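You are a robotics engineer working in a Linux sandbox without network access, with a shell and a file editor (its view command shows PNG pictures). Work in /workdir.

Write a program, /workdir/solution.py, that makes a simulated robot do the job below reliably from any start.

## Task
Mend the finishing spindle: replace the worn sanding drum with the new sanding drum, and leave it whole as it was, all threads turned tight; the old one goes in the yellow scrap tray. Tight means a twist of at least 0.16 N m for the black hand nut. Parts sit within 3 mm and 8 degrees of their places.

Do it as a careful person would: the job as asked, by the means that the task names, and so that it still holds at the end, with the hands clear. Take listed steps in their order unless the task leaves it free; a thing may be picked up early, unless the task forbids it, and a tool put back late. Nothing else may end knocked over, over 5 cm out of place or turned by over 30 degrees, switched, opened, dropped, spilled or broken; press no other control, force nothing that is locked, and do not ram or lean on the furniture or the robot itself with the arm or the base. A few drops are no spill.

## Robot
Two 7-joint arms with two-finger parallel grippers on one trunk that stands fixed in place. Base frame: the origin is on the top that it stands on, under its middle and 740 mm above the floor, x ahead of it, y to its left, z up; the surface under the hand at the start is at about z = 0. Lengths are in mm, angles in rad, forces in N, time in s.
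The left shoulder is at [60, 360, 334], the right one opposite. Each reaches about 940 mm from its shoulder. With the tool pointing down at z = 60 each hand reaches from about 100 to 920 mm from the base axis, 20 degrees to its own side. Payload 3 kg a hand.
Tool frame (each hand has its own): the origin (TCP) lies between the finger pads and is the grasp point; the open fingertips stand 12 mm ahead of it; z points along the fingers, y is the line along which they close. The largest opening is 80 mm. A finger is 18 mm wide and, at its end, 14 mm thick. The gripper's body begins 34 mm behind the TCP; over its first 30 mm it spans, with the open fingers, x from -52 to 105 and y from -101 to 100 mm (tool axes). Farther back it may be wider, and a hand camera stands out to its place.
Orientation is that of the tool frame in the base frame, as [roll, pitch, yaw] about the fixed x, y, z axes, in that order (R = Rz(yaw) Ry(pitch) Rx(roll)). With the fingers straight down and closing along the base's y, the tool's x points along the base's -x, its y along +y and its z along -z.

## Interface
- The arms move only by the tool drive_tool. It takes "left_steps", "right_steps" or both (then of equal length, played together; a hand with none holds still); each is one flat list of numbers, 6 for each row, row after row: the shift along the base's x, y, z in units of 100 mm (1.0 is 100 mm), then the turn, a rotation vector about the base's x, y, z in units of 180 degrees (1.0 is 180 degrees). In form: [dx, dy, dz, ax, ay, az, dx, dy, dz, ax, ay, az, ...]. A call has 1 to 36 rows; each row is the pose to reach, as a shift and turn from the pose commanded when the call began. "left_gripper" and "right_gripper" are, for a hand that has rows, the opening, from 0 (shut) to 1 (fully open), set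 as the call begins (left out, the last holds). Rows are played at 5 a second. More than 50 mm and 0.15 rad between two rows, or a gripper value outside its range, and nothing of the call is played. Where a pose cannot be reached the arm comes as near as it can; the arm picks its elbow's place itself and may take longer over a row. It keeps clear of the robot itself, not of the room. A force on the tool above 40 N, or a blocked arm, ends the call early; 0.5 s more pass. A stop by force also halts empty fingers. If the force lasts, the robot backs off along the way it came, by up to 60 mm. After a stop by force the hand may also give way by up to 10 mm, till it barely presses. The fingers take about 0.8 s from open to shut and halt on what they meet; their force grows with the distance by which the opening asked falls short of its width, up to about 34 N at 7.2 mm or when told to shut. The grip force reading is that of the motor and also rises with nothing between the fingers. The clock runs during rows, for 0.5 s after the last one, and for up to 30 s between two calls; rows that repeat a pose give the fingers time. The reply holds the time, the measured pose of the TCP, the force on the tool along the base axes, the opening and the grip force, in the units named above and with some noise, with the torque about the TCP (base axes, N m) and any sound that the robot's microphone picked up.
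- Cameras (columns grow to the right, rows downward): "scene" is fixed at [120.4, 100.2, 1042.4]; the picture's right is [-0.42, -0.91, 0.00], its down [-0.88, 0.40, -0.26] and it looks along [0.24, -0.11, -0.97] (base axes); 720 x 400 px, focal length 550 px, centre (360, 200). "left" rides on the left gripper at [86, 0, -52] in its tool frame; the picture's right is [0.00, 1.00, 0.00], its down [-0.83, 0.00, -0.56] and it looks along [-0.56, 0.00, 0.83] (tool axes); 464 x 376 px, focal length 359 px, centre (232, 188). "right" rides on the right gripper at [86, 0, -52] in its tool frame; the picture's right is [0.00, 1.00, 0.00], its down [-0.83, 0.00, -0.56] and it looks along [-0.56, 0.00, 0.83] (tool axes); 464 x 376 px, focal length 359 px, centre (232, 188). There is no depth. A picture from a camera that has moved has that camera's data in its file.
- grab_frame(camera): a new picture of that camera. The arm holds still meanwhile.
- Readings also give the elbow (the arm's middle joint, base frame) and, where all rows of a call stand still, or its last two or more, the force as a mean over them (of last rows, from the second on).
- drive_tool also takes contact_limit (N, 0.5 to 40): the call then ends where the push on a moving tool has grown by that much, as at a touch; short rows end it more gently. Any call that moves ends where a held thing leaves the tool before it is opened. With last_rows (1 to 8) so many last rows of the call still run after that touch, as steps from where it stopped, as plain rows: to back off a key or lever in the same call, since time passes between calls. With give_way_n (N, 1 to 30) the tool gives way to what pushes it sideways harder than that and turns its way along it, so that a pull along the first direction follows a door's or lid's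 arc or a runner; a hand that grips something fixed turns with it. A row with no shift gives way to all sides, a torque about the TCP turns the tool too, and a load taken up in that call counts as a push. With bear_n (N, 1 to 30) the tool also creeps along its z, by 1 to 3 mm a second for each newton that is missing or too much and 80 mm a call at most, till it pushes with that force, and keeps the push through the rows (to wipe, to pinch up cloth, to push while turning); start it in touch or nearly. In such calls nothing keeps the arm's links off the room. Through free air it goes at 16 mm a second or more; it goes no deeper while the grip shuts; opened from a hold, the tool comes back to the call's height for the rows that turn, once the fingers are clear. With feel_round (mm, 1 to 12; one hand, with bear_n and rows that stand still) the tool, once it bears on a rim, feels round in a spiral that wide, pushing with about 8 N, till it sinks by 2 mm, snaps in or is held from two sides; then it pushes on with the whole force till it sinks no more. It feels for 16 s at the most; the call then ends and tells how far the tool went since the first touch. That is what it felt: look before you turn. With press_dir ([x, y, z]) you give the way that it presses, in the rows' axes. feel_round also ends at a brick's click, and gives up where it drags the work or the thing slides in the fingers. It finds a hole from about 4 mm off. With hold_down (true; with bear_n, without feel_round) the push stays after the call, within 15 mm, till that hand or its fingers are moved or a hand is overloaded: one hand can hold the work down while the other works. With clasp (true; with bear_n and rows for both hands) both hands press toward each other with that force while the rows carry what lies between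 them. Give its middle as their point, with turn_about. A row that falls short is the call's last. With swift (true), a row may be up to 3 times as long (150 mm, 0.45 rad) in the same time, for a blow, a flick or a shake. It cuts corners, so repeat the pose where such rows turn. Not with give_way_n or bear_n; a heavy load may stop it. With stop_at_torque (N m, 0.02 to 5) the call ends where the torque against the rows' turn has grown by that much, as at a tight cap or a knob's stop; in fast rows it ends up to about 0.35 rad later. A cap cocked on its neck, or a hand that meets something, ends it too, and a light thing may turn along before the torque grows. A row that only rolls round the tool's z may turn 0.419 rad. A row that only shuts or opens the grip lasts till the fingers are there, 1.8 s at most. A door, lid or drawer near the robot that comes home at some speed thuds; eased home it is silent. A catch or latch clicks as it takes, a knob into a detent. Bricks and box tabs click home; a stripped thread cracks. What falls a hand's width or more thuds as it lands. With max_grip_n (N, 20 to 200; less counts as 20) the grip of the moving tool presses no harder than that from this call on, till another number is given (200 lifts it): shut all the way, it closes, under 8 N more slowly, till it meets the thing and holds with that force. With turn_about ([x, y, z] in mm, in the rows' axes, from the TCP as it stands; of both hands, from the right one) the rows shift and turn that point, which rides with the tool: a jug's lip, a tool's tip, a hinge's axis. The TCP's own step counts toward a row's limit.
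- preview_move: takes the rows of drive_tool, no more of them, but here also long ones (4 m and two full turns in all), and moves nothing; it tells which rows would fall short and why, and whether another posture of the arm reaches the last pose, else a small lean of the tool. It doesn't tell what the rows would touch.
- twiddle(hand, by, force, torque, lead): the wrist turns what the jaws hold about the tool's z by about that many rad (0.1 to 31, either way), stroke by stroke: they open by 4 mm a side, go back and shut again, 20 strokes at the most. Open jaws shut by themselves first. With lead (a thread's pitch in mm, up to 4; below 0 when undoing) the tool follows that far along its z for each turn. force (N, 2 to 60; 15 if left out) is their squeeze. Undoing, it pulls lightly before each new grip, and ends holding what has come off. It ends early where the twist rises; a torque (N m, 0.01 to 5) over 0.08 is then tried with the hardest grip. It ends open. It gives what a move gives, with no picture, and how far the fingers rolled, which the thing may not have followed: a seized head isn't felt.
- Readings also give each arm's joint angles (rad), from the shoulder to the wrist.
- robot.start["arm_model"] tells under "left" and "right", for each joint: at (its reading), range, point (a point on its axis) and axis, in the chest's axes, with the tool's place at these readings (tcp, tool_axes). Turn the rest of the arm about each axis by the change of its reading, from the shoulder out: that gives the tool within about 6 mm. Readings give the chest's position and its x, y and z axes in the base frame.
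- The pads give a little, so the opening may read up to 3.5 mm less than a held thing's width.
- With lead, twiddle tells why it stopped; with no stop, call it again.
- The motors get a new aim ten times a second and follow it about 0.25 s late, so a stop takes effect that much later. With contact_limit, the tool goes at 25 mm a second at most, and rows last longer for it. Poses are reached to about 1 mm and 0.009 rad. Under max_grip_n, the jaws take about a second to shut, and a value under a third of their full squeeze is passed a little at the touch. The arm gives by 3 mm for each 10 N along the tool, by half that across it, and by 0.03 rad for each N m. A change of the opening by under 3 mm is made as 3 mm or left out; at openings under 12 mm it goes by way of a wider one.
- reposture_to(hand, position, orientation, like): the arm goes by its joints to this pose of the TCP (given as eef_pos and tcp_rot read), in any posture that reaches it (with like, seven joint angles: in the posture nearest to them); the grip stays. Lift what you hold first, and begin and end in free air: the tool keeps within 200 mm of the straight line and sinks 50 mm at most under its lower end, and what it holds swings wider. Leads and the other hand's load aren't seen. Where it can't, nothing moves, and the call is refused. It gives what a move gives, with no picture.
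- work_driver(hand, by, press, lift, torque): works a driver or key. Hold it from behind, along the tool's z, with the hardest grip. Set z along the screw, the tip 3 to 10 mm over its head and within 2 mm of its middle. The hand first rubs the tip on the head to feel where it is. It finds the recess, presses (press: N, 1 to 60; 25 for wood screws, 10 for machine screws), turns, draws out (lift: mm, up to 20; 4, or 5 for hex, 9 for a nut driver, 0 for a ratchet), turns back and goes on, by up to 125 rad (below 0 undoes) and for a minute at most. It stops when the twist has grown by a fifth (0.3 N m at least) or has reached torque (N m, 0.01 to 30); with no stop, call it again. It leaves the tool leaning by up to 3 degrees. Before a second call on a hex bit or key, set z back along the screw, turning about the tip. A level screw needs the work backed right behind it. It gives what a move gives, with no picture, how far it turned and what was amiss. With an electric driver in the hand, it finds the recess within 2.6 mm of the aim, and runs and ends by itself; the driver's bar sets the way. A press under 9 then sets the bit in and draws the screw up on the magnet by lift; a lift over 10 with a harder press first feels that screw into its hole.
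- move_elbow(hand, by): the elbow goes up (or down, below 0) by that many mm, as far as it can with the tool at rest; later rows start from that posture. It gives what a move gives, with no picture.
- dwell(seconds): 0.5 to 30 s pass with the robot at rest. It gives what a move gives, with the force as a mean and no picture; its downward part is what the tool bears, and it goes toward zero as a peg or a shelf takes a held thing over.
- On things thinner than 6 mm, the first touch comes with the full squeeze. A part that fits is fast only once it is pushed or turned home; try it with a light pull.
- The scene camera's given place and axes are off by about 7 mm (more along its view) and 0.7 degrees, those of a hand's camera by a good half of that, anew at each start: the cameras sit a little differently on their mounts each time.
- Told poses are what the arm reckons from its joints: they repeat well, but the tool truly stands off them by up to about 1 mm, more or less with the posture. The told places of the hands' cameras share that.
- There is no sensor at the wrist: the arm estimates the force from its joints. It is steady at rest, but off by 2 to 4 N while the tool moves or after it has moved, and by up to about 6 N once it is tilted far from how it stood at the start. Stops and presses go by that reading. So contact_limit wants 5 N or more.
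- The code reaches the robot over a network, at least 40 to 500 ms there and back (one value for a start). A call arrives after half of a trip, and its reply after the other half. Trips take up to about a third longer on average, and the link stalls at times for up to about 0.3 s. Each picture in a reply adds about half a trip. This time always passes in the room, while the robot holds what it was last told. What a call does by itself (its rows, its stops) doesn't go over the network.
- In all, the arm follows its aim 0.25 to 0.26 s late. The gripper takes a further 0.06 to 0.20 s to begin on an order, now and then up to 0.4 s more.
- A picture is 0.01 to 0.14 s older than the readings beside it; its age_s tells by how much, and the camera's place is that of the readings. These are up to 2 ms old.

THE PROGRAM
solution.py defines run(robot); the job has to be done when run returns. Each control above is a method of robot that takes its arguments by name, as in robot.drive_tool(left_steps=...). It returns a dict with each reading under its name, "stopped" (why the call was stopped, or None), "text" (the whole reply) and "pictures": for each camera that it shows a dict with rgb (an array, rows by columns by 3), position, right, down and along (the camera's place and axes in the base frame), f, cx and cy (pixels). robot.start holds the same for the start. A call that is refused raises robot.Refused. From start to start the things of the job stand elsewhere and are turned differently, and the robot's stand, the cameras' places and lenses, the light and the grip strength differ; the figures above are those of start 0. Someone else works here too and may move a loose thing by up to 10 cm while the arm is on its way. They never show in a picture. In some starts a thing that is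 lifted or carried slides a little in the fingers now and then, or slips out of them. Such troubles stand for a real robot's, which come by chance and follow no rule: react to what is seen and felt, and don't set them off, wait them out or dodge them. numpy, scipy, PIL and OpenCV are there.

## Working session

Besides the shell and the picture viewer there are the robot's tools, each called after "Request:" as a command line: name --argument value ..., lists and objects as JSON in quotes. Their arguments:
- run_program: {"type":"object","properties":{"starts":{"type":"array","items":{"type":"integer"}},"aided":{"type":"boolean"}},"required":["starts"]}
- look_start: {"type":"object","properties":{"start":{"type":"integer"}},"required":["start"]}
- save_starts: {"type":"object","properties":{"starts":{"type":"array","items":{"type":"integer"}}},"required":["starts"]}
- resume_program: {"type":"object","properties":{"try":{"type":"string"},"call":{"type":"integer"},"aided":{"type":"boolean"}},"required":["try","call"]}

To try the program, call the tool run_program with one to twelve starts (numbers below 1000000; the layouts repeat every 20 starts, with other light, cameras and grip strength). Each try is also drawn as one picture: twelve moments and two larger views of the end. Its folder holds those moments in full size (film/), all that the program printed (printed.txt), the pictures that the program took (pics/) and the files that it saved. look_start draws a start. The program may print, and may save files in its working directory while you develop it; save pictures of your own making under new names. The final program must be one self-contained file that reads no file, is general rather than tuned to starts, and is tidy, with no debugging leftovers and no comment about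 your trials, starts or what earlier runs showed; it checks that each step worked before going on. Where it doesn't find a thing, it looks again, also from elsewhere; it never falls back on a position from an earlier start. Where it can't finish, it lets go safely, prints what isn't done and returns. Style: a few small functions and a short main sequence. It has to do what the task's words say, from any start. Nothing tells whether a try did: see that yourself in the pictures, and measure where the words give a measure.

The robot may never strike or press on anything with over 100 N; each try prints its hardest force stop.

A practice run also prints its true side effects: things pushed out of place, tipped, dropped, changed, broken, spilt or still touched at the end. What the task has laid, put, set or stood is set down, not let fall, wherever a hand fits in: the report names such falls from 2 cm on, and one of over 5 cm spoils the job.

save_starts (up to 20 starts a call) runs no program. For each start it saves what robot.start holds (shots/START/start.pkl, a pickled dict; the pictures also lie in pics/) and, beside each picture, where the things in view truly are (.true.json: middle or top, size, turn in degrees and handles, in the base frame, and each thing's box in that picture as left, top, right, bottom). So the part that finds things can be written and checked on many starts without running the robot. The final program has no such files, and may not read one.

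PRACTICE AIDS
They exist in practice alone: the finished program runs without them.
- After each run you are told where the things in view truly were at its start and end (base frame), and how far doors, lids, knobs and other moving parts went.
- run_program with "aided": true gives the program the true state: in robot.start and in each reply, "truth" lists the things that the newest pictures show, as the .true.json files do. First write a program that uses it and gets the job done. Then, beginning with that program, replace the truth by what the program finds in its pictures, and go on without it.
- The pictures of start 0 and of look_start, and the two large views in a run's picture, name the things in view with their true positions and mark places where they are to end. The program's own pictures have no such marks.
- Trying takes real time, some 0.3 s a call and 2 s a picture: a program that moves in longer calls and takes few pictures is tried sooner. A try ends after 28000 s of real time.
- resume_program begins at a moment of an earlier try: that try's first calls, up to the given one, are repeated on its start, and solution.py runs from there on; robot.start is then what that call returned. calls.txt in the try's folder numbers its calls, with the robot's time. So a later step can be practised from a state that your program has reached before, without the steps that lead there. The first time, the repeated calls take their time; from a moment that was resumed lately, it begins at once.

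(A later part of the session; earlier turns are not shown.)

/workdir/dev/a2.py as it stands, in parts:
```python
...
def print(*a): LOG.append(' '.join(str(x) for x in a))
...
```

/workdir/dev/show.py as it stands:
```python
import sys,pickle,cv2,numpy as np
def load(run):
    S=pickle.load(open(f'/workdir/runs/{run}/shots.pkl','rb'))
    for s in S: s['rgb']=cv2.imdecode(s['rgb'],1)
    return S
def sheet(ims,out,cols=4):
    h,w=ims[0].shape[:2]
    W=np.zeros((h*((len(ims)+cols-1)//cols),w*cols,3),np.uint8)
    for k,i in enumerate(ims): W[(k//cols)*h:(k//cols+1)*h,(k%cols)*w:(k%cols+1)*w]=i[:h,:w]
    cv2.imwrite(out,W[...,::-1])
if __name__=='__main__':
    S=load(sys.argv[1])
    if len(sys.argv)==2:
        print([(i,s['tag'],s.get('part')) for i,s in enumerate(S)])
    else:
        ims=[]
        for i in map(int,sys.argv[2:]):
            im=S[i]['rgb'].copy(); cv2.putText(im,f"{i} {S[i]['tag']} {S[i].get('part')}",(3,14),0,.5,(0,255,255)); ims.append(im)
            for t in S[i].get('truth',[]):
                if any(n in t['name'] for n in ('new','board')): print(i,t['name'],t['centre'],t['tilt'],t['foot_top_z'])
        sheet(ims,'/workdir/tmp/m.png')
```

```bash
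cd /workdir && cat dev/wrap.py dev/lab.py dev/show2.py; ls runs | tail -40; ls runs/052_start403; df -h . | tail -1
```

```text
# ================= development wrapper
import pickle, traceback
_run, _locate, _fit, _print = run, locate, fit_mount, print
LOG, SHOTS = [], []
NAMES={'hand nut':'black hand nut','flange':'steel flange','brush wheel':'polishing brush wheel','spacer':'brass spacer','worn drum':'worn sanding drum','new drum':'new sanding drum','scrap tray':'yellow scrap tray',"shaft's tip":'spindle stand','spindle stand':'spindle stand'}
np.set_printoptions(precision=1,suppress=True,linewidth=200)
def print(*a):
    LOG.append('PRINT '+' '.join(map(str,a)))
    if 'trying again' not in a[0]: _print(*a)
def locate(view,thing,feet):
    f,sc=_locate(view,thing,feet); s=SHOTS[-1]
    t=[t for t in s['truth'] or [] if t['name']==NAMES[thing.name]]
    e=None if f is None or not t else f[:2]-t[0]['centre'][:2]
    s.update(tag='near' if len(feet)<400 else 'search',part=thing.name,lying=thing.lying,found=f,score=sc,vplace=view.place,vaxes=view.axes,mid=feet.mean(0))
    LOG.append(f"  SEE #{len(SHOTS)-1} {s['tag']} {thing.name}{' LYING' if thing.lying else ''} like {sc:.2f} at {f} err {e} true {(t[0]['centre'],t[0]['tilt']) if t else None}")
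    return f,sc
_review,_best=review,best_foot
INREV=[0]
def review(*a):
    INREV[0]=1
    try: _review(*a)
    finally: INREV[0]=0
def best_foot(rate,view,thing,feet):
    r=_best(rate,view,thing,feet)
    if INREV[0] and len(feet)==81: LOG.append(f"  REV #{len(SHOTS)-1} {thing.name} {r[1]:.2f}")
    return r
def fit_mount(view,opening):
    m=_fit(view,opening); LOG.append(f"  CAL {None if m is None else view.axes@(m[0]-view.place)}"); return m
class Spy:
    def __init__(s,r): s.r=r; s.start=r.start; s.Refused=r.Refused; s.last={'left':r.start,'right':r.start}; s.n=0
    def __getattr__(s,name):
        def call(**kw):
            if HOOK: HOOK(s,name,kw)
            r=getattr(s.r,name)(**kw); s.n+=1
            h=kw.get('hand') or kw.get('camera') or ('left' if 'left_steps' in kw else 'right')
            if name=='grab_frame':
                l=s.last[h]; c=dict(r['pictures'][h]); c.update(tag='cal',part=None,arm=h,p=np.array(l[h+'_eef_pos']),R=Rotation.from_euler('xyz',l[h+'_tcp_rot']).as_matrix(),w=l[h+'_grip_width'],truth=r.get('truth'),call=s.n)
                c['rgb']=cv2.imencode('.png',c['rgb'])[1]; SHOTS.append(c)
            else:
                s.last[h]=r
                ex=[l for l in r['text'].split('\n') if not l.startswith(('left_','right_','chest','time','left joints','right joints')) and 'changed by as much' not in l]
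                LOG.append(f"{s.n} t={r['time']} {h} {name[:5]} p={r[h+'_eef_pos']} w={r[h+'_grip_width']} gf={r[h+'_grip_force']} F={r[h+'_wrist_force']} q={np.array(r[h+'_joint angles'])} el={np.array(r[h+'_elbow']).round().astype(int)} {'lim' if 'contact_limit' in kw else ''} {str(ex)[:260] if ex else ''}")
            return r
        return call
HOOK=None
def run(robot):
    try: _run(Spy(robot))
    except Exception: _print(traceback.format_exc()[-900:])
    finally:
        open('log.txt','w').write('\n'.join(LOG)+'\n'); pickle.dump(SHOTS,open('shots.pkl','wb'))

# ================= development only: toss lab
import os
RNG=np.random.default_rng(int.from_bytes(os.urandom(4),'little'))
PLAN=@PLAN@
_bring=bring; TOSSED=set()
def truth_of(part):
    for s in SHOTS[::-1][:8]:
        for t in s['truth'] or []:
            if t['name']==NAMES[part.name]: return t
def toss(hand,bench,part,kind):
    hand.grip(opening_for(part))
    if kind=='real':
        dip=SIDE if part.side_grip else ABOVE
        pick_up(hand,bench,part,dip); turn=hand.turn; a=at_height(bench.axis,CRUISE_Z); b=at_height(hand.place,CRUISE_Z)
        if RNG.random()<.35: a,b=b,a
        p=a+(b-a)*RNG.uniform(.1,.7); hand.move(p,turn); hand.load=None
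        hand.go(b,turn,left_gripper=min(1,(hand.opening+10)/80))
    else:
        pick_up(hand,bench,part,easiest_dip(hand,bench,part,bench.feet[part]))
        for _ in range(300):
            turn=pointing(RNG.uniform(-125,-50),12); p=bench.axis+(RNG.uniform(-130,70),RNG.uniform(0,250),0); p[2]=bench.grounded(p)[2]+(58 if part.radius>20 else 50)
            if bench.room(p+gripper_points(76)@turn.T).min()>(4 if kind=='lay' else 8) and (kind=='lay' or p[1]>bench.axis[1]+150 and abs(p[0]-bench.axis[0]+10)<40) and bench.room(p[None]-30*UP,STAND)[0]>35 and apart(p-WRIST*turn[:,2],hand.shoulder)>280: break
        hand.move(np.array([400,min(p[1],260),260]),pointing(-100,45)); hand.move(hand.place,turn); hand.travel(p,turn); hand.load=None
        if kind=='roll': hand.go(p+RNG.choice([-1,1])*turn[:,1]*RNG.uniform(25,45)+25*UP,turn,step=RNG.uniform(10,22),left_gripper=min(1,(hand.opening+10)/80))
        else: hand.grip(min(80,hand.opening+14))
        hand.rise()
    LOG.append(f'PRINT [toss {kind} {part.name} at {p.round()}]')
def bring(hand,bench,part,goal):
    if goal!='rest' and part not in TOSSED and part.name in PLAN:
        TOSSED.add(part)
        for kind in PLAN[part.name].split():
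            _bring(hand,bench,part,'rest') if bench.where(part)!='rest' else None
            try: toss(hand,bench,part,kind)
            except Setback as e: LOG.append(f'PRINT [toss failed {e}]')
            n=len(LOG)
            try:
                recover(hand,bench,part); t=truth_of(part); LOG.append(f"PRINT [landed {t and (t['centre'],t['tilt'])} found {bench.feet[part].round()} tipped {bench.tipped[part]}]")
                _bring(hand,bench,part,'rest')
            except Failure as e:
                t=truth_of(part); LOG.append(f"PRINT [FAILED {e} {t and (t['centre'],t['tilt'])}]"); raise
            t=truth_of(part); LOG.append(f"PRINT [back {t and (t['centre'],t['tilt'])} calls {len(LOG)-n}]")
    _bring(hand,bench,part,goal)
import sys; sys.path.insert(0,'/workdir/dev')
from show import *
import sol
from sol import *
TH={t.name:t for t in vars(sol).values() if isinstance(t,Thing)}
def draw(s):
    im=s['rgb'].copy()
    if s.get('found') is not None:
        v=View(None,s['f'],np.array([s['cx'],s['cy']])-.5,s['vplace'],s['vaxes']); t=TH[s['part']]
        if s.get('lying'): cv2.circle(im,tuple(np.round(v.pixels(s['found']+t.radius*UP)).astype(int).tolist()),3,(255,0,255),-1)
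        else:
          for u in v.pixels(s['found']+spokes(24)*t.radius*(np.cos(np.pi/t.corners) if t.corners else 1)+t.wall[1]*UP): cv2.circle(im,tuple(np.round(u).astype(int).tolist()),1,(0,255,0),-1)
    cv2.putText(im,f"{s['tag']} {s.get('part')} {s.get('score',0):.2f}",(3,14),0,.5,(0,255,255)); return im
if __name__=='__main__':
    ims=[]
    for a in sys.argv[1:]:
        if '_' in a: S=load(a)
        else: ims.append(draw(S[int(a)]))
    sheet(ims,'/workdir/tmp/m.png',min(4,len(ims)))
043_start212
043_start215
044_start214
044_start215
044_start217
044_start235
045_start235
046_start214
047_start308
047_start311
047_start312
047_start314
047_start315
047_start316
047_start318
047_start319
048_start1000
048_start1001
048_start1002
048_start1003
048_start1004
048_start1005
048_start1006
048_start1007
048_start1008
048_start1009
049_start1006
049_start1007
049_start1008
050_start0
051_start400
051_start404
051_start408
051_start415
052_start403
052_start405
052_start406
052_start412
052_start417
052_start419
calls.txt
film
film.png
log.txt
pics
printed.txt
shots.pkl
solution.py
/dev/vda        252G  3.0G   79G   4% /
```

View /workdir/start0/pics/000_scene.png

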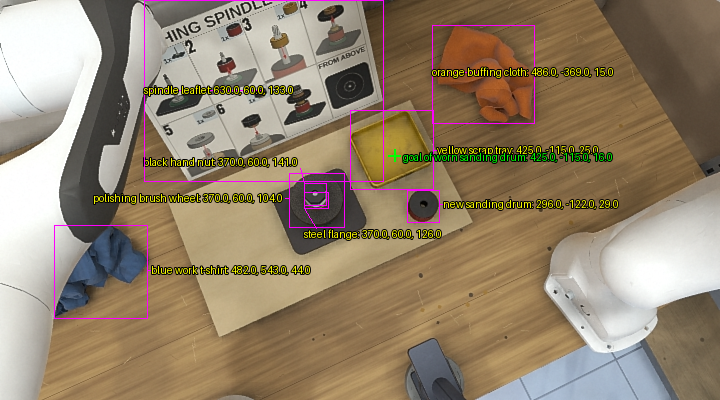

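```bash
cd /workdir && for r in runs/051_* runs/052_*; do echo == $r; grep PRINT $r/log.txt | cut -c7-170 | grep -v "^\[back" | uniq -c | head -40; done
```

```text
== runs/051_start400
      1 [toss lay worn drum at [338. 249.  70.]]
      1 [landed ([348.0, 236.0, 40.0], 90) found [350. 237.  12.] tipped True]
      1 [toss real worn drum at [407. 218. 200.]]
      1 [landed ([348.0, 250.0, 29.0], 0) found [348. 251.  12.] tipped False]
      1 [toss real worn drum at [378.  95. 200.]]
      1 [landed ([387.0, 119.0, 41.0], 0) found [388. 120.  20.] tipped False]
      1 [toss lay new drum at [379. 228.  70.]]
      1 [landed ([380.0, 222.0, 39.0], 90) found [381. 222.  12.] tipped True]
      1 [toss real new drum at [395. 165. 200.]]
      1 [landed ([338.0, 180.0, 29.0], 180) found [339. 181.  12.] tipped False]
      1 [toss real new drum at [402. 194. 200.]]
      1 [landed ([348.0, 230.0, 29.0], 0) found [349. 231.  12.] tipped False]
      1 [toss lay spacer at [366. 174.  70.]]
      1 [landed ([363.0, 193.0, 19.0], 180) found [363. 194.  12.] tipped False]
      1 [toss real spacer at [398. 127. 200.]]
      1 [landed ([440.0, 148.0, 19.0], 180) found [441. 148.  12.] tipped False]
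      1 [toss real hand nut at [422. 157. 200.]]
      1 [landed ([432.0, 163.0, 22.0], 0) found [434. 163.  12.] tipped False]
      1 [toss lay hand nut at [260. 300.  70.]]
      1 [landed ([246.0, 273.0, 22.0], 0) found [247. 274.  12.] tipped False]
      1 The new drum is fitted, the nut is tight and the worn drum is in the scrap tray.
== runs/051_start404
      1 [toss failed it slipped out of the fingers]
      1 [landed ([170.0, 289.0, 30.0], 102) found [176. 288.   4.] tipped True]
      1 [FAILED there is no room for the hand at the worn drum ([169.0, 291.0, 29.0], 97)]
      1 Stopped: there is no room for the hand at the worn drum. Not done: worn drum to the tray, new drum to the spindle, spacer to the spindle, brush wheel to the spindle
== runs/051_start408
      1 [toss lay worn drum at [296. 294.  70.]]
      1 [landed ([287.0, 291.0, 40.0], 90) found [289. 291.  12.] tipped True]
      1 [toss failed it was not where it had been]
      1 [landed ([415.0, 339.0, 40.0], 90) found [416. 337.  12.] tipped True]
      1 [toss real worn drum at [394. 261. 200.]]
      1 [landed ([363.0, 280.0, 40.0], 90) found [365. 280.  12.] tipped True]
      1 [toss lay new drum at [428. 316.  70.]]
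      1 [landed ([430.0, 309.0, 40.0], 90) found [431. 307.  12.] tipped True]
      1 [toss real new drum at [380. 200. 200.]]
      1 [landed ([380.0, 209.0, 45.0], 8) found [381. 207.  20.] tipped False]
      1 [toss real new drum at [377. 197. 200.]]
      1 [landed ([383.0, 222.0, 41.0], 0) found [385. 219.  20.] tipped False]
      1 [toss lay spacer at [415. 321.  70.]]
      1 [landed ([414.0, 342.0, 19.0], 180) found [416. 341.  12.] tipped False]
      1 [toss real spacer at [387. 201. 200.]]
      1 [landed ([421.0, 181.0, 31.0], 0) found [423. 178.  20.] tipped False]
      3 spacer: the left hand met something; trying again
      1 [toss real hand nut at [388. 192. 200.]]
      1 [landed ([407.0, 233.0, 34.0], 0) found [410. 232.  12.] tipped False]
      1 [FAILED the left hand met something ([407.0, 233.0, 34.0], 0)]
      1 Stopped: the left hand met something. Not done: hand nut to the spindle
== runs/051_start415
      1 Stopped: the left hand cannot reach [266. 345. 260.]. Not done: worn drum to the tray, new drum to the spindle, spacer to the spindle, brush wheel to the spindle, f
== runs/052_start403
      1 [toss real worn drum at [407. 159. 200.]]
      1 [landed ([369.0, 158.0, 40.0], 90) found [370. 159.  12.] tipped True]
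      1 [toss real worn drum at [402. 141. 200.]]
      1 [landed ([382.0, 108.0, 41.0], 34) found [379. 111.  12.] tipped False]
      1 worn drum: the fingers missed it; trying again
      1 [toss roll worn drum at [328. 205.  70.]]
      1 [landed ([380.0, 185.0, 40.0], 90) found [381. 185.  12.] tipped True]
      1 [toss real new drum at [392.  99. 200.]]
      1 [landed ([382.0, 90.0, 41.0], 35) found [382.  80.  24.] tipped True]
     12 new drum: it was not where it had been; trying again
      1 [FAILED the new drum did not get to the rest ([382.0, 90.0, 41.0], 35)]
      1 Stopped: the new drum did not get to the rest. Not done: new drum to the spindle, spacer to the spindle, brush wheel to the spindle, flange to the spindle, hand nut
== runs/052_start405
      1 hand nut: it slipped out of the fingers; trying again
      1 spacer: it slipped out of the fingers; trying again
      1 [toss real worn drum at [348. 125. 200.]]
      1 [landed ([355.0, 152.0, 29.0], 0) found [354. 152.  12.] tipped False]
      1 [toss real worn drum at [335.  70. 200.]]
      1 [landed ([337.0, 74.0, 41.0], 0) found [336.  74.  24.] tipped False]
      1 worn drum: it slipped out of the fingers; trying again
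      1 [toss roll worn drum at [312. 257.  70.]]
      1 [landed ([310.0, 249.0, 39.0], 90) found [311. 250.  12.] tipped True]
      1 worn drum: it slipped out of the fingers; trying again
      1 [toss real new drum at [344. 104. 200.]]
      1 [landed ([325.0, 203.0, 29.0], 180) found [324. 203.  12.] tipped False]
      1 [toss real new drum at [345. 113. 200.]]
      1 [landed ([268.0, 113.0, 29.0], 0) found [267. 113.  12.] tipped False]
      1 [toss roll new drum at [334. 177.  70.]]
      1 [landed ([340.0, 168.0, 40.0], 90) found [339. 167.  12.] tipped True]
      1 new drum: it slipped out of the fingers; trying again
      1 [toss real spacer at [326.  24. 200.]]
      1 [landed ([410.0, 118.0, 25.0], 90) found [410. 118.  12.] tipped True]
      1 [toss real spacer at [349.  79. 200.]]
      1 [landed ([387.0, 174.0, 25.0], 90) found [386. 174.  12.] tipped True]
      1 [toss lay spacer at [375. 101.  62.]]
      1 [landed ([377.0, 126.0, 19.0], 0) found [376. 126.  12.] tipped False]
      1 spacer: it slipped out of the fingers; trying again
      1 [toss real flange at [358.  54. 200.]]
      1 [landed ([379.0, 86.0, 25.0], 33) found [379.  86.  12.] tipped False]
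      1 flange: the left hand met something; trying again
      1 flange: the fingers missed it; trying again
      1 [FAILED the flange is nowhere to be seen ([392.0, 84.0, 31.0], 90)]
      1 Stopped: the flange is nowhere to be seen. Not done: flange to the spindle, hand nut to the spindle
== runs/052_start406
      1 [toss real worn drum at [397.  70. 200.]]
      1 [landed ([340.0, 152.0, 29.0], 180) found [342. 150.  12.] tipped False]
      1 [toss real worn drum at [405.  97. 200.]]
      1 [landed ([406.0, 96.0, 36.0], 161) found [410.  98.  12.] tipped False]
      1 [toss roll worn drum at [362. 178.  70.]]
      1 [landed ([356.0, 173.0, 40.0], 90) found [359. 170.  12.] tipped True]
      1 worn drum: it was not where it had been; trying again
      1 [toss real new drum at [390.  42. 200.]]
      1 [landed ([388.0, 32.0, 41.0], 0) found [393.  35.  24.] tipped False]
      1 [toss real new drum at [388.  36. 200.]]
      1 [landed ([391.0, 43.0, 42.0], 3) found [394.  40.  12.] tipped False]
      2 new drum: it was not where it had been; trying again
      1 new drum: it did not come to stand where it should; trying again
      1 [FAILED the new drum could not be put down ([391.0, 43.0, 42.0], 3)]
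      1 Stopped: the new drum could not be put down. Not done: new drum to the spindle, spacer to the spindle, brush wheel to the spindle, flange to the spindle, hand nut t
== runs/052_start412
      1 [toss real worn drum at [290.  90. 200.]]
      1 [landed ([294.0, 120.0, 39.0], 28) found [290. 122.  12.] tipped False]
      1 worn drum: it was not where it had been; trying again
      1 [toss real worn drum at [282.  51. 200.]]
      1 [landed ([294.0, 74.0, 41.0], 0) found [295.  75.  24.] tipped False]
      1 [toss roll worn drum at [258. 176.  70.]]
      1 [landed ([219.0, 189.0, 40.0], 90) found [220. 189.  12.] tipped True]
      1 worn drum: it slipped out of the fingers; trying again
      1 [toss real new drum at [295. 114. 200.]]
      1 [landed ([325.0, 182.0, 39.0], 90) found [326. 182.  12.] tipped True]
      1 [toss real new drum at [300. 133. 200.]]
      1 [landed ([298.0, 137.0, 39.0], 25) found [297. 146.  12.] tipped False]
      1 [toss roll new drum at [275. 180.  70.]]
      1 [landed ([327.0, 150.0, 40.0], 90) found [328. 150.  12.] tipped True]
      1 [toss real spacer at [279.  32. 200.]]
      1 [landed ([289.0, 59.0, 31.0], 0) found [290.  60.  24.] tipped False]
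      1 [toss real spacer at [280.  33. 200.]]
      1 [landed ([335.0, 151.0, 19.0], 0) found [336. 152.  12.] tipped False]
      2 spacer: it slipped out of the fingers; trying again
      1 [toss failed it slipped out of the fingers]
      1 [landed ([315.0, 115.0, 19.0], 0) found [316. 116.  12.] tipped False]
      1 [toss real flange at [343.  98. 200.]]
      1 [landed ([398.0, 194.0, 16.0], 0) found [400. 195.  12.] tipped False]
      1 [toss real flange at [303.  50. 200.]]
      1 [landed ([334.0, 144.0, 16.0], 180) found [336. 144.  12.] tipped False]
      1 [toss real hand nut at [298.  64. 200.]]
      1 [landed ([300.0, 148.0, 22.0], 180) found [302. 155.  12.] tipped True]
      1 [toss real hand nut at [336. 136. 200.]]
      1 [landed ([356.0, 171.0, 22.0], 180) found [355. 178.  12.] tipped True]
      1 [toss lay hand nut at [323. 209.  62.]]
      1 [landed ([343.0, 201.0, 30.0], 90) found [342. 195.  12.] tipped True]
      1 hand nut: it slipped out of the fingers; trying again
      1 hand nut: the left hand met something; trying again
      1 hand nut: it slipped out of the fingers; trying again
      1 [FAILED the hand nut is nowhere to be seen ([-618.0, -1072.0, -730.0], 0)]
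      1 Stopped: the hand nut is nowhere to be seen. Not done: hand nut to the spindle
== runs/052_start417
      1 [toss real worn drum at [332.  11. 200.]]
      1 [landed ([338.0, 26.0, 41.0], 0) found [ 475. -143.    7.] tipped True]
      1 worn drum: it was not where it had been; trying again
      1 [toss real worn drum at [353.  93. 200.]]
      1 [landed ([305.0, 146.0, 29.0], 180) found [305. 142.  12.] tipped False]
      1 [toss roll worn drum at [324. 113.  70.]]
      1 [landed ([320.0, 108.0, 40.0], 90) found [318. 105.  12.] tipped True]
      1 [FAILED the left hand cannot reach [365. 144.  82.] ([320.0, 108.0, 40.0], 90)]
      1 Stopped: the left hand cannot reach [365. 144.  82.]. Not done: worn drum to the tray, new drum to the spindle, spacer to the spindle, brush wheel to the spindle, f
== runs/052_start419
      1 [toss real worn drum at [399. 129. 200.]]
      1 [landed ([405.0, 146.0, 36.0], 18) found [405. 151.  12.] tipped False]
     12 worn drum: it was not where it had been; trying again
      1 [FAILED the worn drum did not get to the rest ([405.0, 146.0, 36.0], 18)]
      1 Stopped: the worn drum did not get to the rest. Not done: worn drum to the tray, new drum to the spindle, spacer to the spindle, brush wheel to the spindle, flange 
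```

```bash
cd /workdir && grep -h "LYING" runs/05[12]_*/log.txt | sed -E 's/ +/ /g' | awk '{print}' | cut -c1-150 | uniq | awk 'NR%2==0' | head -90; cat dev/show.py; cat dev/ev8.py
```

```text
 SEE #27 search worn drum LYING like 0.87 at [349.9 237.6 12. ] err [1.9 1.6] true ([348.0, 236.0, 40.0], 90)
 SEE #36 search worn drum LYING like 0.33 at [522.8 251.3 9.7] err [135.8 132.3] true ([387.0, 119.0, 41.0], 0)
 SEE #38 search worn drum LYING like 0.26 at [385.1 156. 12. ] err [-1.9 37. ] true ([387.0, 119.0, 41.0], 0)
 SEE #40 search worn drum LYING like 0.33 at [522.9 238.3 10.8] err [135.9 119.3] true ([387.0, 119.0, 41.0], 0)
 SEE #43 search worn drum LYING like 0.31 at [514.6 242.6 11.1] err [127.6 123.6] true ([387.0, 119.0, 41.0], 0)
 SEE #45 search worn drum LYING like 0.34 at [523.2 254.7 9.8] err [136.2 135.7] true ([387.0, 119.0, 41.0], 0)
 SEE #47 search worn drum LYING like 0.46 at [ 511.8 -112.6 11.1] err [ 124.8 -231.6] true ([387.0, 119.0, 41.0], 0)
 SEE #60 search new drum LYING like 1.00 at [380.8 222.2 12. ] err [0.8 0.2] true ([380.0, 222.0, 39.0], 90)
 SEE #63 near new drum LYING like 1.00 at [381. 222.5 12. ] err [1. 0.5] true ([380.0, 222.0, 39.0], 90)
 SEE #27 search worn drum LYING like 0.91 at [171.1 290. 6.1] err [ 2.1 -1. ] true ([169.0, 291.0, 29.0], 98)
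 SEE #25 search worn drum LYING like 0.90 at [289.2 290.8 12. ] err [ 2.2 -0.2] true ([287.0, 291.0, 40.0], 90)
 SEE #28 near worn drum LYING like 0.90 at [288.4 289.2 12. ] err [ 1.4 -1.8] true ([287.0, 291.0, 40.0], 90)
 SEE #33 search worn drum LYING like 0.94 at [416.4 337.2 12. ] err [ 1.4 -1.8] true ([415.0, 339.0, 40.0], 90)
 SEE #38 search worn drum LYING like 0.88 at [364.5 280.5 12. ] err [1.5 0.5] true ([363.0, 280.0, 40.0], 90)
 SEE #41 near worn drum LYING like 0.92 at [362.5 279.5 12. ] err [-0.5 -0.5] true ([363.0, 280.0, 40.0], 90)
 SEE #55 search new drum LYING like 1.00 at [431.3 307.3 12. ] err [ 1.3 -1.7] true ([430.0, 309.0, 40.0], 90)
 SEE #63 search new drum LYING like 0.16 at [366.9 217.1 20. ] err [-13.1 8.1] true ([380.0, 209.0, 45.0], 8)
 SEE #65 search new drum LYING like 0.28 at [377.8 224.2 20. ] err [-2.2 15.2] true ([380.0, 209.0, 45.0], 8)
 SEE #67 search new drum LYING like 0.25 at [368.4 206.8 20. ] err [-11.6 -2.2] true ([380.0, 209.0, 45.0], 8)
 SEE #73 search new drum LYING like 0.22 at [381.4 240.2 20. ] err [-1.6 18.2] true ([383.0, 222.0, 41.0], 0)
 SEE #75 search new drum LYING like 0.48 at [382.6 233.4 12. ] err [-0.4 11.4] true ([383.0, 222.0, 41.0], 0)
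 SEE #77 search new drum LYING like 0.20 at [361. 205.3 20. ] err [-22. -16.7] true ([383.0, 222.0, 41.0], 0)
 SEE #115 search hand nut LYING like 0.38 at [415.8 118.7 20. ] err [ 8.8 -114.3] true ([407.0, 233.0, 34.0], 0)
 SEE #117 search hand nut LYING like 0.41 at [421.5 579. 0. ] err [ 14.5 346. ] true ([407.0, 233.0, 34.0], 0)
 SEE #119 search hand nut LYING like 0.43 at [413.1 233. 12. ] err [6.1 0. ] true ([407.0, 233.0, 34.0], 0)
 SEE #25 search worn drum LYING like 0.85 at [370.3 159.2 12. ] err [1.3 1.2] true ([369.0, 158.0, 40.0], 90)
 SEE #28 near worn drum LYING like 0.92 at [369. 157.3 12. ] err [-0. -0.7] true ([369.0, 158.0, 40.0], 90)
 SEE #33 search worn drum LYING like 0.45 at [ 519.9 -178.8 6.9] err [ 137.9 -286.8] true ([382.0, 108.0, 41.0], 34)
 SEE #35 search worn drum LYING like 0.21 at [440.3 124.7 12. ] err [58.3 16.7] true ([382.0, 108.0, 41.0], 34)
 SEE #44 search worn drum LYING like 0.91 at [380.9 185.4 12. ] err [0.9 0.4] true ([380.0, 185.0, 40.0], 90)
 SEE #47 near worn drum LYING like 0.92 at [381.4 185.2 12. ] err [1.4 0.2] true ([380.0, 185.0, 40.0], 90)
 SEE #59 search new drum LYING like 0.76 at [381.8 79.6 24. ] err [ -0.2 -10.4] true ([382.0, 90.0, 41.0], 35)
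 SEE #91 search new drum LYING like 0.68 at [381.9 85.6 24. ] err [-0.1 -4.4] true ([382.0, 90.0, 41.0], 35)
 SEE #37 search worn drum LYING like 0.36 at [481.3 -85.3 6.6] err [ 144.3 -159.3] true ([337.0, 74.0, 41.0], 0)
 SEE #39 search worn drum LYING like 0.37 at [467.1 201.5 12. ] err [130.1 127.5] true ([337.0, 74.0, 41.0], 0)
 SEE #41 search worn drum LYING like 0.38 at [466.7 202.9 6.4] err [129.7 128.9] true ([337.0, 74.0, 41.0], 0)
 SEE #44 search worn drum LYING like 0.42 at [ 475.4 -179.2 6.5] err [ 138.4 -253.2] true ([337.0, 74.0, 41.0], 0)
 SEE #46 search worn drum LYING like 0.50 at [472.7 112.7 6.5] err [135.7 38.7] true ([337.0, 74.0, 41.0], 0)
 SEE #48 search worn drum LYING like 0.51 at [473.7 118.5 6.3] err [136.7 44.5] true ([337.0, 74.0, 41.0], 0)
 SEE #51 search worn drum LYING like 0.42 at [ 475. -179. 6.5] err [ 138. -250.] true ([337.0, 71.0, 41.0], 0)
 SEE #53 search worn drum LYING like 0.48 at [473.5 112.7 6.5] err [136.5 41.7] true ([337.0, 71.0, 41.0], 0)
 SEE #55 search worn drum LYING like 0.53 at [471.8 204. 7.7] err [134.8 133. ] true ([337.0, 71.0, 41.0], 0)
 SEE #58 search worn drum LYING like 0.42 at [ 475.3 -179.8 6.3] err [ 138.3 -250.8] true ([337.0, 71.0, 41.0], 0)
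 SEE #60 search worn drum LYING like 0.47 at [473.5 113.1 6.2] err [136.5 42.1] true ([337.0, 71.0, 41.0], 0)
 SEE #62 search worn drum LYING like 0.54 at [473.2 122.7 6.3] err [136.2 51.7] true ([337.0, 71.0, 41.0], 0)
 SEE #68 search worn drum LYING like 0.92 at [309.7 250. 12. ] err [-0.3 1. ] true ([310.0, 249.0, 39.0], 90)
 SEE #88 search new drum LYING like 0.15 at [260.6 119.1 12. ] err [-7.4 6.1] true ([268.0, 113.0, 29.0], 0)
 SEE #96 search new drum LYING like 1.00 at [339.4 167.5 12. ] err [-0.6 -0.5] true ([340.0, 168.0, 40.0], 90)
 SEE #103 search new drum LYING like 1.00 at [268.1 103.1 12. ] err [-0.9 -0.9] true ([269.0, 104.0, 39.0], 90)
 SEE #106 near new drum LYING like 1.00 at [267.5 103.6 12. ] err [-1.5 -0.4] true ([269.0, 104.0, 39.0], 90)
 SEE #110 search new drum LYING like 1.00 at [366.1 200.7 12. ] err [-0.9 -0.3] true ([367.0, 201.0, 40.0], 90)
 SEE #118 search spacer LYING like 1.00 at [409.6 117.5 12. ] err [-0.4 -0.5] true ([410.0, 118.0, 25.0], 90)
 SEE #123 search spacer LYING like 1.00 at [364. 190.8 12. ] err [-1. -0.2] true ([365.0, 191.0, 25.0], 90)
 SEE #130 search spacer LYING like 0.97 at [385.8 173.7 12. ] err [-1.2 -0.3] true ([387.0, 174.0, 25.0], 90)
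 SEE #133 near spacer LYING like 1.00 at [386.2 173.7 12. ] err [-0.8 -0.3] true ([387.0, 174.0, 25.0], 90)
 SEE #36 search worn drum LYING like 0.82 at [359.2 169.5 12. ] err [ 3.2 -3.5] true ([356.0, 173.0, 40.0], 90)
 SEE #39 near worn drum LYING like 0.89 at [358.8 170.2 12. ] err [ 2.8 -2.8] true ([356.0, 173.0, 40.0], 90)
 SEE #57 search new drum LYING like 0.00 at [ 151.2 -235.1 0. ] err [-236.8 -267.1] true ([388.0, 32.0, 41.0], 0)
 SEE #59 search new drum LYING like 0.34 at [393.6 45.4 12. ] err [ 5.6 13.4] true ([388.0, 32.0, 41.0], 0)
 SEE #61 search new drum LYING like 0.35 at [374.7 1.1 24. ] err [-13.3 -30.9] true ([388.0, 32.0, 41.0], 0)
 SEE #66 search new drum LYING like 0.20 at [387.6 45.2 12. ] err [-3.4 2.2] true ([391.0, 43.0, 42.0], 3)
 SEE #68 search new drum LYING like 0.39 at [393.7 57. 12. ] err [ 2.7 14. ] true ([391.0, 43.0, 42.0], 3)
 SEE #70 search new drum LYING like 0.15 at [389.2 46.7 12. ] err [-1.8 3.7] true ([391.0, 43.0, 42.0], 3)
 SEE #73 search new drum LYING like 0.00 at [ 156.9 -230.1 0. ] err [-234.1 -273.1] true ([391.0, 43.0, 42.0], 3)
 SEE #75 search new drum LYING like 0.30 at [391.1 54.9 12. ] err [ 0.1 11.9] true ([391.0, 43.0, 42.0], 3)
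 SEE #77 search new drum LYING like 0.31 at [388.4 32.2 24. ] err [ -2.6 -10.8] true ([391.0, 43.0, 42.0], 3)
 SEE #80 search new drum LYING like 0.00 at [ 157.6 -231.4 0. ] err [-233.4 -274.4] true ([391.0, 43.0, 42.0], 3)
 SEE #82 search new drum LYING like 0.30 at [394.5 54.2 12. ] err [ 3.5 11.2] true ([391.0, 43.0, 42.0], 3)
 SEE #84 search new drum LYING like 0.30 at [390.4 31.5 24. ] err [ -0.6 -11.5] true ([391.0, 43.0, 42.0], 3)
 SEE #87 search new drum LYING like 0.00 at [ 151.3 -226. 0. ] err [-239.7 -269. ] true ([391.0, 43.0, 42.0], 3)
 SEE #89 search new drum LYING like 0.30 at [393.4 54.6 12. ] err [ 2.4 11.6] true ([391.0, 43.0, 42.0], 3)
 SEE #91 search new drum LYING like 0.31 at [389.1 33.1 24. ] err [-1.9 -9.9] true ([391.0, 43.0, 42.0], 3)
 SEE #94 search new drum LYING like 0.00 at [ 161.4 -230.1 0. ] err [-229.6 -273.1] true ([391.0, 43.0, 42.0], 3)
 SEE #98 search new drum LYING like 0.25 at [376.6 -9. 24. ] err [-14.4 -52. ] true ([391.0, 43.0, 42.0], 3)
 SEE #100 search new drum LYING like 0.25 at [384. 49.1 12. ] err [-7. 6.1] true ([391.0, 43.0, 42.0], 3)
 SEE #102 search new drum LYING like 0.42 at [390.6 53.4 12. ] err [-0.4 10.4] true ([391.0, 43.0, 42.0], 3)
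 SEE #26 search worn drum LYING like 0.47 at [239. -33.9 24. ] err [ -55. -153.9] true ([294.0, 120.0, 39.0], 28)
 SEE #28 search worn drum LYING like 0.34 at [418. 249.5 11.1] err [124. 129.5] true ([294.0, 120.0, 39.0], 28)
 SEE #30 search worn drum LYING like 0.31 at [418.4 256.2 5.9] err [124.4 136.2] true ([294.0, 120.0, 39.0], 28)
 SEE #33 search spacer LYING like 0.46 at [278.8 -0.3 24. ] err [ -36.2 -115.3] true ([315.0, 115.0, 19.0], 0)
 SEE #35 search spacer LYING like 0.45 at [258. 16.7 24. ] err None true None
 SEE #37 search spacer LYING like 0.41 at [263.9 30.4 24. ] err None true None
 SEE #40 search worn drum LYING like 0.40 at [ 427.2 -123.9 6.4] err [ 133.2 -243.9] true ([294.0, 120.0, 39.0], 28)
 SEE #42 search worn drum LYING like 0.35 at [430.3 3.5 7.1] err [ 136.3 -116.5] true ([294.0, 120.0, 39.0], 28)
 SEE #44 search worn drum LYING like 0.49 at [242.1 74.5 24. ] err [-51.9 -45.5] true ([294.0, 120.0, 39.0], 28)
 SEE #47 search spacer LYING like 0.39 at [ 277.6 -109.8 12. ] err [ -37.4 -224.8] true ([315.0, 115.0, 19.0], 0)
 SEE #49 search spacer LYING like 0.38 at [257.6 9.5 24. ] err None true None
 SEE #51 search spacer LYING like 0.49 at [259.8 27.2 24. ] err None true None
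 SEE #56 search worn drum LYING like 0.44 at [232.7 -29.4 24. ] err [ -61.3 -103.4] true ([294.0, 74.0, 41.0], 0)
 SEE #58 search worn drum LYING like 0.32 at [417.4 249.4 11.4] err [123.4 175.4] true ([294.0, 74.0, 41.0], 0)
import sys,pickle,cv2,numpy as np
def load(run):
    S=pickle.load(open(f'/workdir/runs/{run}/shots.pkl','rb'))
    for s in S: s['rgb']=cv2.imdecode(s['rgb'],1)
    return S
def sheet(ims,out,cols=4):
    h,w=ims[0].shape[:2]
    W=np.zeros((h*((len(ims)+cols-1)//cols),w*cols,3),np.uint8)
    for k,i in enumerate(ims): W[(k//cols)*h:(k//cols+1)*h,(k%cols)*w:(k%cols+1)*w]=i[:h,:w]
    cv2.imwrite(out,W[...,::-1])
if __name__=='__main__':
    S=load(sys.argv[1])
    if len(sys.argv)==2:
        print([(i,s['tag'],s.get('part')) for i,s in enumerate(S)])
    else:
        ims=[]
        for i in map(int,sys.argv[2:]):
            im=S[i]['rgb'].copy(); cv2.putText(im,f"{i} {S[i]['tag']} {S[i].get('part')}",(3,14),0,.5,(0,255,255)); ims.append(im)
            for t in S[i].get('truth',[]):
                if any(n in t['name'] for n in ('new','board')): print(i,t['name'],t['centre'],t['tilt'],t['foot_top_z'])
        sheet(ims,'/workdir/tmp/m.png')
import sys; sys.path.insert(0,'/workdir/dev')
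from ev5 import *
def ev(r,every=5):
    out=[]; n=0
    for i,s,v,now,known in shots(r):
        if s['p'][2]<350 or 'axis' not in known: continue
        n+=1
        if n%every: continue
        b=Bench(); b.axis=known['axis']; b.feet={k:f for k,f in known.items() if k!='axis'}; b.feet[TIP]=at_height(b.axis,141)
        for th in (NUT,SPACER,WORN,NEW):
            feet=at_height(s['p'],12)+grid(span(240,4),span(280,4),[0]); feet=b.grounded(feet[feet[:,0]<b.axis[0]+158])
            feet=feet[b.room(feet,th,TRAY,STAND)>th.radius-10]
            own=apart(feet,known[th])<th.radius+25 if th in known else np.zeros(len(feet),bool)
            sh=th.on_side(); col=v.shows(sh.colour,(feet+sh.wall[1]*UP)[:,None])[:,0]
            for tag,m in (('false',~own&col),('self',own&col)):
                if m.any():
                    f,sc=best_foot(likeness,v,sh,feet[m]); out.append((th.name,tag,sc,r[-12:],i,(f-b.axis).round()))
    return out
if __name__=='__main__':
    from multiprocessing import Pool
    R=sorted(sum((glob.glob('/workdir/runs/'+a) for a in sys.argv[1:]),[]))
    res=defaultdict(list)
    for o in Pool(2).map(ev,R):
        for x in o: res[x[:2]].append(x[2:])
    for k in sorted(res):
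        L=sorted(res[k],key=lambda x:x[0],reverse=True)
        print(k,len(L),'med %.2f'%L[len(L)//2][0],[f"{x[0]:.2f} {x[1]}#{x[2]} {x[3][:2]}" for x in L[:4]])
```

```bash
cd /workdir && grep -n -A14 "landed" runs/052_start419/log.txt | grep -E "SEE|REV|PRINT" | cut -c1-170 | head -12; grep -B12 "FAILED" runs/052_start417/log.txt | cut -c1-330
```

```text
178:PRINT [landed ([405.0, 146.0, 36.0], 18) found [405. 151.  12.] tipped False]
183-  REV #26 hand nut 0.99
184-  REV #26 flange 0.97
185-  REV #26 brush wheel 1.00
186-  REV #26 spacer 0.64
187-  REV #26 worn drum 0.99
191-  SEE #27 near worn drum like 0.97 at [414.8 138.   12. ] err [ 9.8 -8. ] true ([405.0, 146.0, 36.0], 18)
322 t=829.4 left repos p=[379.7, 105.0, 379.6] w=75.3 gf=0.1 F=[0.4, -1.0, -0.6] q=[ 0.9 -0.2 -0.3  2.1  0.2  1.6  0.6] el=[ 88 367 659]  
  SEE #53 near worn drum LYING like 0.90 at [321.  107.6  12. ] err [ 1.  -0.4] true ([320.0, 108.0, 40.0], 90)
324 t=834.2 left drive p=[320.7, 107.6, 200.1] w=75.3 gf=0.1 F=[1.5, -0.7, -0.1] q=[ 1.1 -0.4 -0.4  2.8 -0.2  0.7 -1.1] el=[ 70 408 657]  
325 t=839.3 left drive p=[321.8, 107.6, 98.5] w=75.3 gf=0.1 F=[2.5, -0.3, 0.1] q=[ 1.2  0.  -0.4  2.8 -0.   0.3 -1.2] el=[121 300 649] lim 
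326 t=840.5 left drive p=[320.9, 107.8, 98.3] w=75.3 gf=0.0 F=[2.6, -0.7, -0.8] q=[ 1.2  0.  -0.4  2.8  0.   0.3 -1.3] el=[120 300 649] lim 
327 t=844.0 left drive p=[320.5, 107.7, 40.5] w=75.3 gf=0.0 F=[1.4, -1.2, 0.2] q=[ 1.   0.2 -0.2  2.8  0.4  0.1 -1.5] el=[153 233 620] lim 
328 t=845.8 left drive p=[320.2, 107.5, 40.4] w=51.3 gf=27.6 F=[1.1, -0.9, 0.0] q=[ 1.1  0.2 -0.2  2.8  0.4  0.1 -1.5] el=[151 232 620]  
329 t=849.7 left drive p=[320.5, 108.0, 200.2] w=51.3 gf=27.5 F=[1.6, -0.7, -1.2] q=[ 1.2 -0.4 -0.5  2.8 -0.3  0.7 -1. ] el=[ 77 416 655]  
330 t=854.8 left drive p=[362.4, 140.2, 199.5] w=51.3 gf=27.5 F=[-1.7, -3.7, -0.2] q=[ 1.5 -1.7 -1.7  2.8 -1.3  1.  -3.6] el=[125 674 273]  ['left hand out of reach, approached as far as the arm can: row 21 (row 21: joint 2, 7 at its end (1 is at the shoulder); short by 2.0 mm and 0.07 rad)']
331 t=855.8 left drive p=[362.0, 139.6, 200.2] w=51.3 gf=27.0 F=[-1.6, -3.6, -0.8] q=[ 1.5 -1.7 -1.8  2.8 -1.3  0.9 -3.6] el=[125 674 273]  ['left hand out of reach, approached as far as the arm can: row 1 (row 1: joint 2, 7 at its end (1 is at the shoulder); short by 3.0 mm and 0.105 rad)']
332 t=856.8 left drive p=[362.4, 138.1, 197.0] w=51.3 gf=27.7 F=[-1.6, -3.5, -0.4] q=[ 1.5 -1.7 -1.8  2.8 -1.3  0.9 -3.6] el=[127 674 272] lim ['left hand out of reach, approached as far as the arm can: row 1 (row 1: joint 2, 7 at its end (1 is at the shoulder); short by 26.0 mm and 0.052 rad)']
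333 t=857.8 left drive p=[362.1, 138.0, 193.7] w=51.3 gf=27.7 F=[-1.8, -3.9, 0.2] q=[ 1.5 -1.7 -1.8  2.8 -1.3  0.9 -3.6] el=[127 674 272] lim ['left hand out of reach, approached as far as the arm can: row 1 (row 1: joint 2, 7 at its end (1 is at the shoulder); short by 25.0 mm and 0.052 rad)']
PRINT [FAILED the left hand cannot reach [365. 144.  82.] ([320.0, 108.0, 40.0], 90)]
```

```bash
cd /workdir && grep -E "^[0-9]+ t=" runs/052_start417/log.txt | sed -n 150,200p | sed -E 's/ gf=.*q=/ q=/' | cut -c1-150; python3 - <<'E'
import pickle,glob
f=sorted(glob.glob('/workdir/shots/*/start.pkl'))[0]
s=pickle.load(open(f,'rb')); print(s['arm_model']['left']['range'])
E
```

```text
176 t=523.4 left drive p=[366.5, -7.0, 379.7] w=74.5 q=[ 1.  -0.  -0.2  2.   0.3  1.6  0.7] el=[117 311 652]  
177 t=524.7 left drive p=[366.5, -6.8, 379.8] w=74.5 q=[ 1.  -0.  -0.2  2.   0.3  1.6  0.7] el=[117 311 652]  
178 t=525.9 left repos p=[366.5, -6.8, 379.8] w=74.5 q=[ 1.  -0.  -0.2  2.   0.3  1.6  0.7] el=[117 311 652]  
180 t=532.5 left drive p=[366.3, 293.2, 379.8] w=74.5 q=[ 0.6 -0.5 -0.4  2.4 -0.   1.7  0.3] el=[ 16 432 649]  
181 t=534.0 left repos p=[366.2, 293.4, 379.6] w=74.5 q=[ 0.4 -0.4 -0.2  2.4  0.   1.7  0.2] el=[  7 396 654]  
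183 t=540.2 left drive p=[286.2, 142.7, 380.2] w=74.5 q=[ 0.5 -0.5  0.1  2.4  0.3  1.6  0.5] el=[-13 394 650]  
184 t=541.5 left drive p=[287.1, 143.8, 380.2] w=74.5 q=[ 0.5 -0.5  0.1  2.4  0.3  1.6  0.5] el=[-13 395 651]  
185 t=543.0 left repos p=[287.2, 143.8, 380.7] w=74.5 q=[ 0.8 -0.5 -0.2  2.4  0.2  1.6  0.6] el=[ 14 434 649]  
187 t=549.8 left drive p=[286.1, -6.9, 379.2] w=74.5 q=[ 0.9 -0.2 -0.1  2.2  0.4  1.5  0.8] el=[ 75 347 660]  
188 t=551.0 left drive p=[287.6, -6.2, 380.1] w=74.5 q=[ 0.9 -0.2 -0.1  2.1  0.4  1.5  0.8] el=[ 76 347 660]  
189 t=552.1 left repos p=[287.5, -6.2, 380.2] w=74.5 q=[ 0.9 -0.2 -0.1  2.1  0.4  1.5  0.8] el=[ 76 347 660]  
191 t=559.7 left drive p=[286.6, 293.1, 379.6] w=74.5 q=[ 0.6 -0.7 -0.4  2.5 -0.   1.8  0.4] el=[-51 477 618]  
192 t=561.0 left repos p=[286.4, 293.2, 379.7] w=74.5 q=[ 0.4 -0.7 -0.2  2.5  0.   1.8  0.3] el=[-66 433 627]  
194 t=566.4 left drive p=[286.4, 293.2, 379.7] w=74.5 q=[ 0.4 -0.7 -0.2  2.5  0.   1.8  0.3] el=[-66 433 626]  
195 t=568.5 left drive p=[364.7, 140.2, 380.0] w=74.5 q=[ 0.5 -0.3 -0.   2.2  0.2  1.6  0.5] el=[ 53 367 660]  
196 t=569.8 left drive p=[365.3, 141.3, 380.0] w=74.5 q=[ 0.5 -0.3 -0.   2.2  0.2  1.6  0.5] el=[ 53 367 660]  
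197 t=571.3 left repos p=[365.2, 141.4, 380.2] w=74.5 q=[ 0.9 -0.3 -0.3  2.2  0.2  1.6  0.5] el=[ 67 393 659]  
199 t=572.8 left drive p=[365.2, 141.4, 380.2] w=74.5 q=[ 0.9 -0.3 -0.3  2.2  0.2  1.6  0.5] el=[ 67 393 659]  
200 t=575.7 left drive p=[400.0, -142.9, 379.9] w=74.5 q=[ 1.   0.4 -0.2  1.4  0.4  1.7  0.8] el=[175 207 599]  
201 t=577.6 left repos p=[400.1, -142.3, 379.3] w=74.5 q=[0.6 0.4 0.3 1.4 0.3 1.6 0.9] el=[203 232 598]  
203 t=579.4 left drive p=[399.8, -142.5, 379.2] w=74.5 q=[0.6 0.4 0.3 1.4 0.3 1.6 0.9] el=[203 232 598]  
204 t=580.6 left drive p=[399.9, -142.2, 380.1] w=74.5 q=[0.6 0.4 0.3 1.4 0.3 1.6 0.9] el=[203 233 598]  
205 t=581.7 left repos p=[399.9, -142.2, 380.1] w=74.5 q=[0.6 0.4 0.3 1.4 0.3 1.6 0.9] el=[203 232 598]  
207 t=586.6 left drive p=[399.9, -150.5, 379.9] w=74.5 q=[0.6 0.4 0.3 1.4 0.3 1.6 0.9] el=[207 227 594]  
208 t=587.9 left drive p=[399.2, -149.1, 380.1] w=74.5 q=[0.6 0.4 0.3 1.4 0.3 1.6 0.9] el=[204 229 596]  
209 t=589.0 left repos p=[399.2, -149.1, 379.9] w=74.5 q=[0.6 0.4 0.3 1.4 0.3 1.6 0.9] el=[204 229 596]  
211 t=590.6 left drive p=[399.2, -149.1, 380.0] w=74.5 q=[0.6 0.4 0.3 1.4 0.3 1.6 0.9] el=[204 229 596]  
212 t=593.4 left drive p=[364.6, 140.6, 380.1] w=74.5 q=[ 0.4 -0.3  0.1  2.2  0.3  1.6  0.4] el=[ 45 354 660]  
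213 t=595.3 left repos p=[364.4, 140.7, 380.1] w=74.5 q=[ 0.9 -0.3 -0.3  2.2  0.2  1.6  0.5] el=[ 67 394 659]  
215 t=597.6 left drive p=[338.0, 23.4, 380.0] w=74.5 q=[ 1.  -0.2 -0.2  2.1  0.3  1.6  0.7] el=[ 92 344 659]  
216 t=598.8 left drive p=[338.1, 23.8, 380.1] w=74.5 q=[ 1.  -0.2 -0.2  2.1  0.3  1.6  0.7] el=[ 92 345 659]  
217 t=599.9 left repos p=[338.2, 23.8, 380.1] w=74.5 q=[ 1.  -0.2 -0.2  2.1  0.3  1.6  0.7] el=[ 92 345 659]  
219 t=606.4 left drive p=[337.5, -126.0, 379.5] w=74.5 q=[ 1.   0.2 -0.1  1.7  0.4  1.6  0.8] el=[141 247 630]  
220 t=607.6 left drive p=[338.2, -126.4, 380.6] w=74.5 q=[ 1.   0.2 -0.1  1.7  0.4  1.6  0.8] el=[142 246 629]  
221 t=609.3 left repos p=[338.2, -126.3, 381.0] w=74.5 q=[0.7 0.2 0.2 1.7 0.3 1.6 0.9] el=[154 256 629]  
223 t=616.2 left drive p=[337.8, 174.3, 379.8] w=74.5 q=[ 0.5 -0.4  0.   2.3  0.2  1.7  0.4] el=[ 15 382 657]  
224 t=617.9 left repos p=[337.8, 174.4, 379.4] w=74.5 q=[ 0.9 -0.4 -0.4  2.3  0.1  1.6  0.6] el=[ 39 427 653]  
226 t=624.4 left drive p=[259.5, 23.9, 380.5] w=74.5 q=[ 1.  -0.3 -0.1  2.3  0.3  1.5  0.8] el=[ 55 385 660]  
227 t=625.7 left drive p=[260.6, 23.5, 379.6] w=74.5 q=[ 1.  -0.3 -0.1  2.3  0.3  1.5  0.8] el=[ 56 384 660]  
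228 t=626.9 left repos p=[260.6, 23.5, 379.6] w=74.5 q=[ 0.9 -0.3 -0.   2.3  0.4  1.5  0.8] el=[ 47 376 660]  
230 t=634.0 left drive p=[259.9, -126.1, 379.5] w=74.5 q=[0.9 0.  0.1 1.9 0.4 1.5 0.9] el=[111 278 646]  
231 t=635.2 left drive p=[259.9, -126.0, 380.7] w=74.5 q=[0.9 0.  0.1 1.9 0.4 1.5 0.9] el=[111 278 646]  
232 t=636.7 left repos p=[259.9, -126.0, 380.7] w=74.5 q=[0.9 0.  0.1 1.9 0.4 1.5 0.9] el=[111 278 646]  
234 t=644.1 left drive p=[259.5, 174.2, 379.5] w=74.5 q=[ 0.7 -0.6 -0.1  2.5  0.2  1.7  0.6] el=[-27 449 636]  
235 t=645.4 left drive p=[259.7, 173.9, 380.6] w=74.5 q=[ 0.7 -0.6 -0.1  2.5  0.2  1.7  0.6] el=[-27 449 636]  
236 t=646.5 left repos p=[259.8, 173.9, 380.6] w=74.5 q=[ 0.7 -0.6 -0.1  2.5  0.2  1.7  0.6] el=[-24 452 636]  
238 t=653.3 left drive p=[337.5, 23.1, 200.2] w=74.5 q=[ 0.6 -0.1  0.3  2.6  0.1  0.7  1.5] el=[ 82 318 657]  
239 t=657.9 left drive p=[337.9, 23.7, 111.3] w=74.5 q=[ 0.6  0.1  0.3  2.6 -0.1  0.4  1.6] el=[145 275 638] lim 
240 t=659.1 left drive p=[337.8, 23.7, 112.4] w=74.5 q=[ 0.6  0.1  0.2  2.6 -0.1  0.4  1.7] el=[144 275 638] lim 
242 t=660.9 left drive p=[337.3, 25.9, 112.3] w=74.5 q=[ 0.6  0.1  0.3  2.6 -0.1  0.4  1.6] el=[143 276 639] lim 
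243 t=664.2 left drive p=[337.6, 26.1, 54.1] w=74.5 q=[ 0.7  0.3  0.2  2.6 -0.2  0.3  1.7] el=[186 243 612] lim 
[[-2.86234, 2.86234], [-1.72788, 1.72788], [-2.86234, 2.86234], [0.10472, 3.03687], [-2.86234, 2.86234], [-0.57596, 3.12414], [-3.64774, 2.07694]]
```

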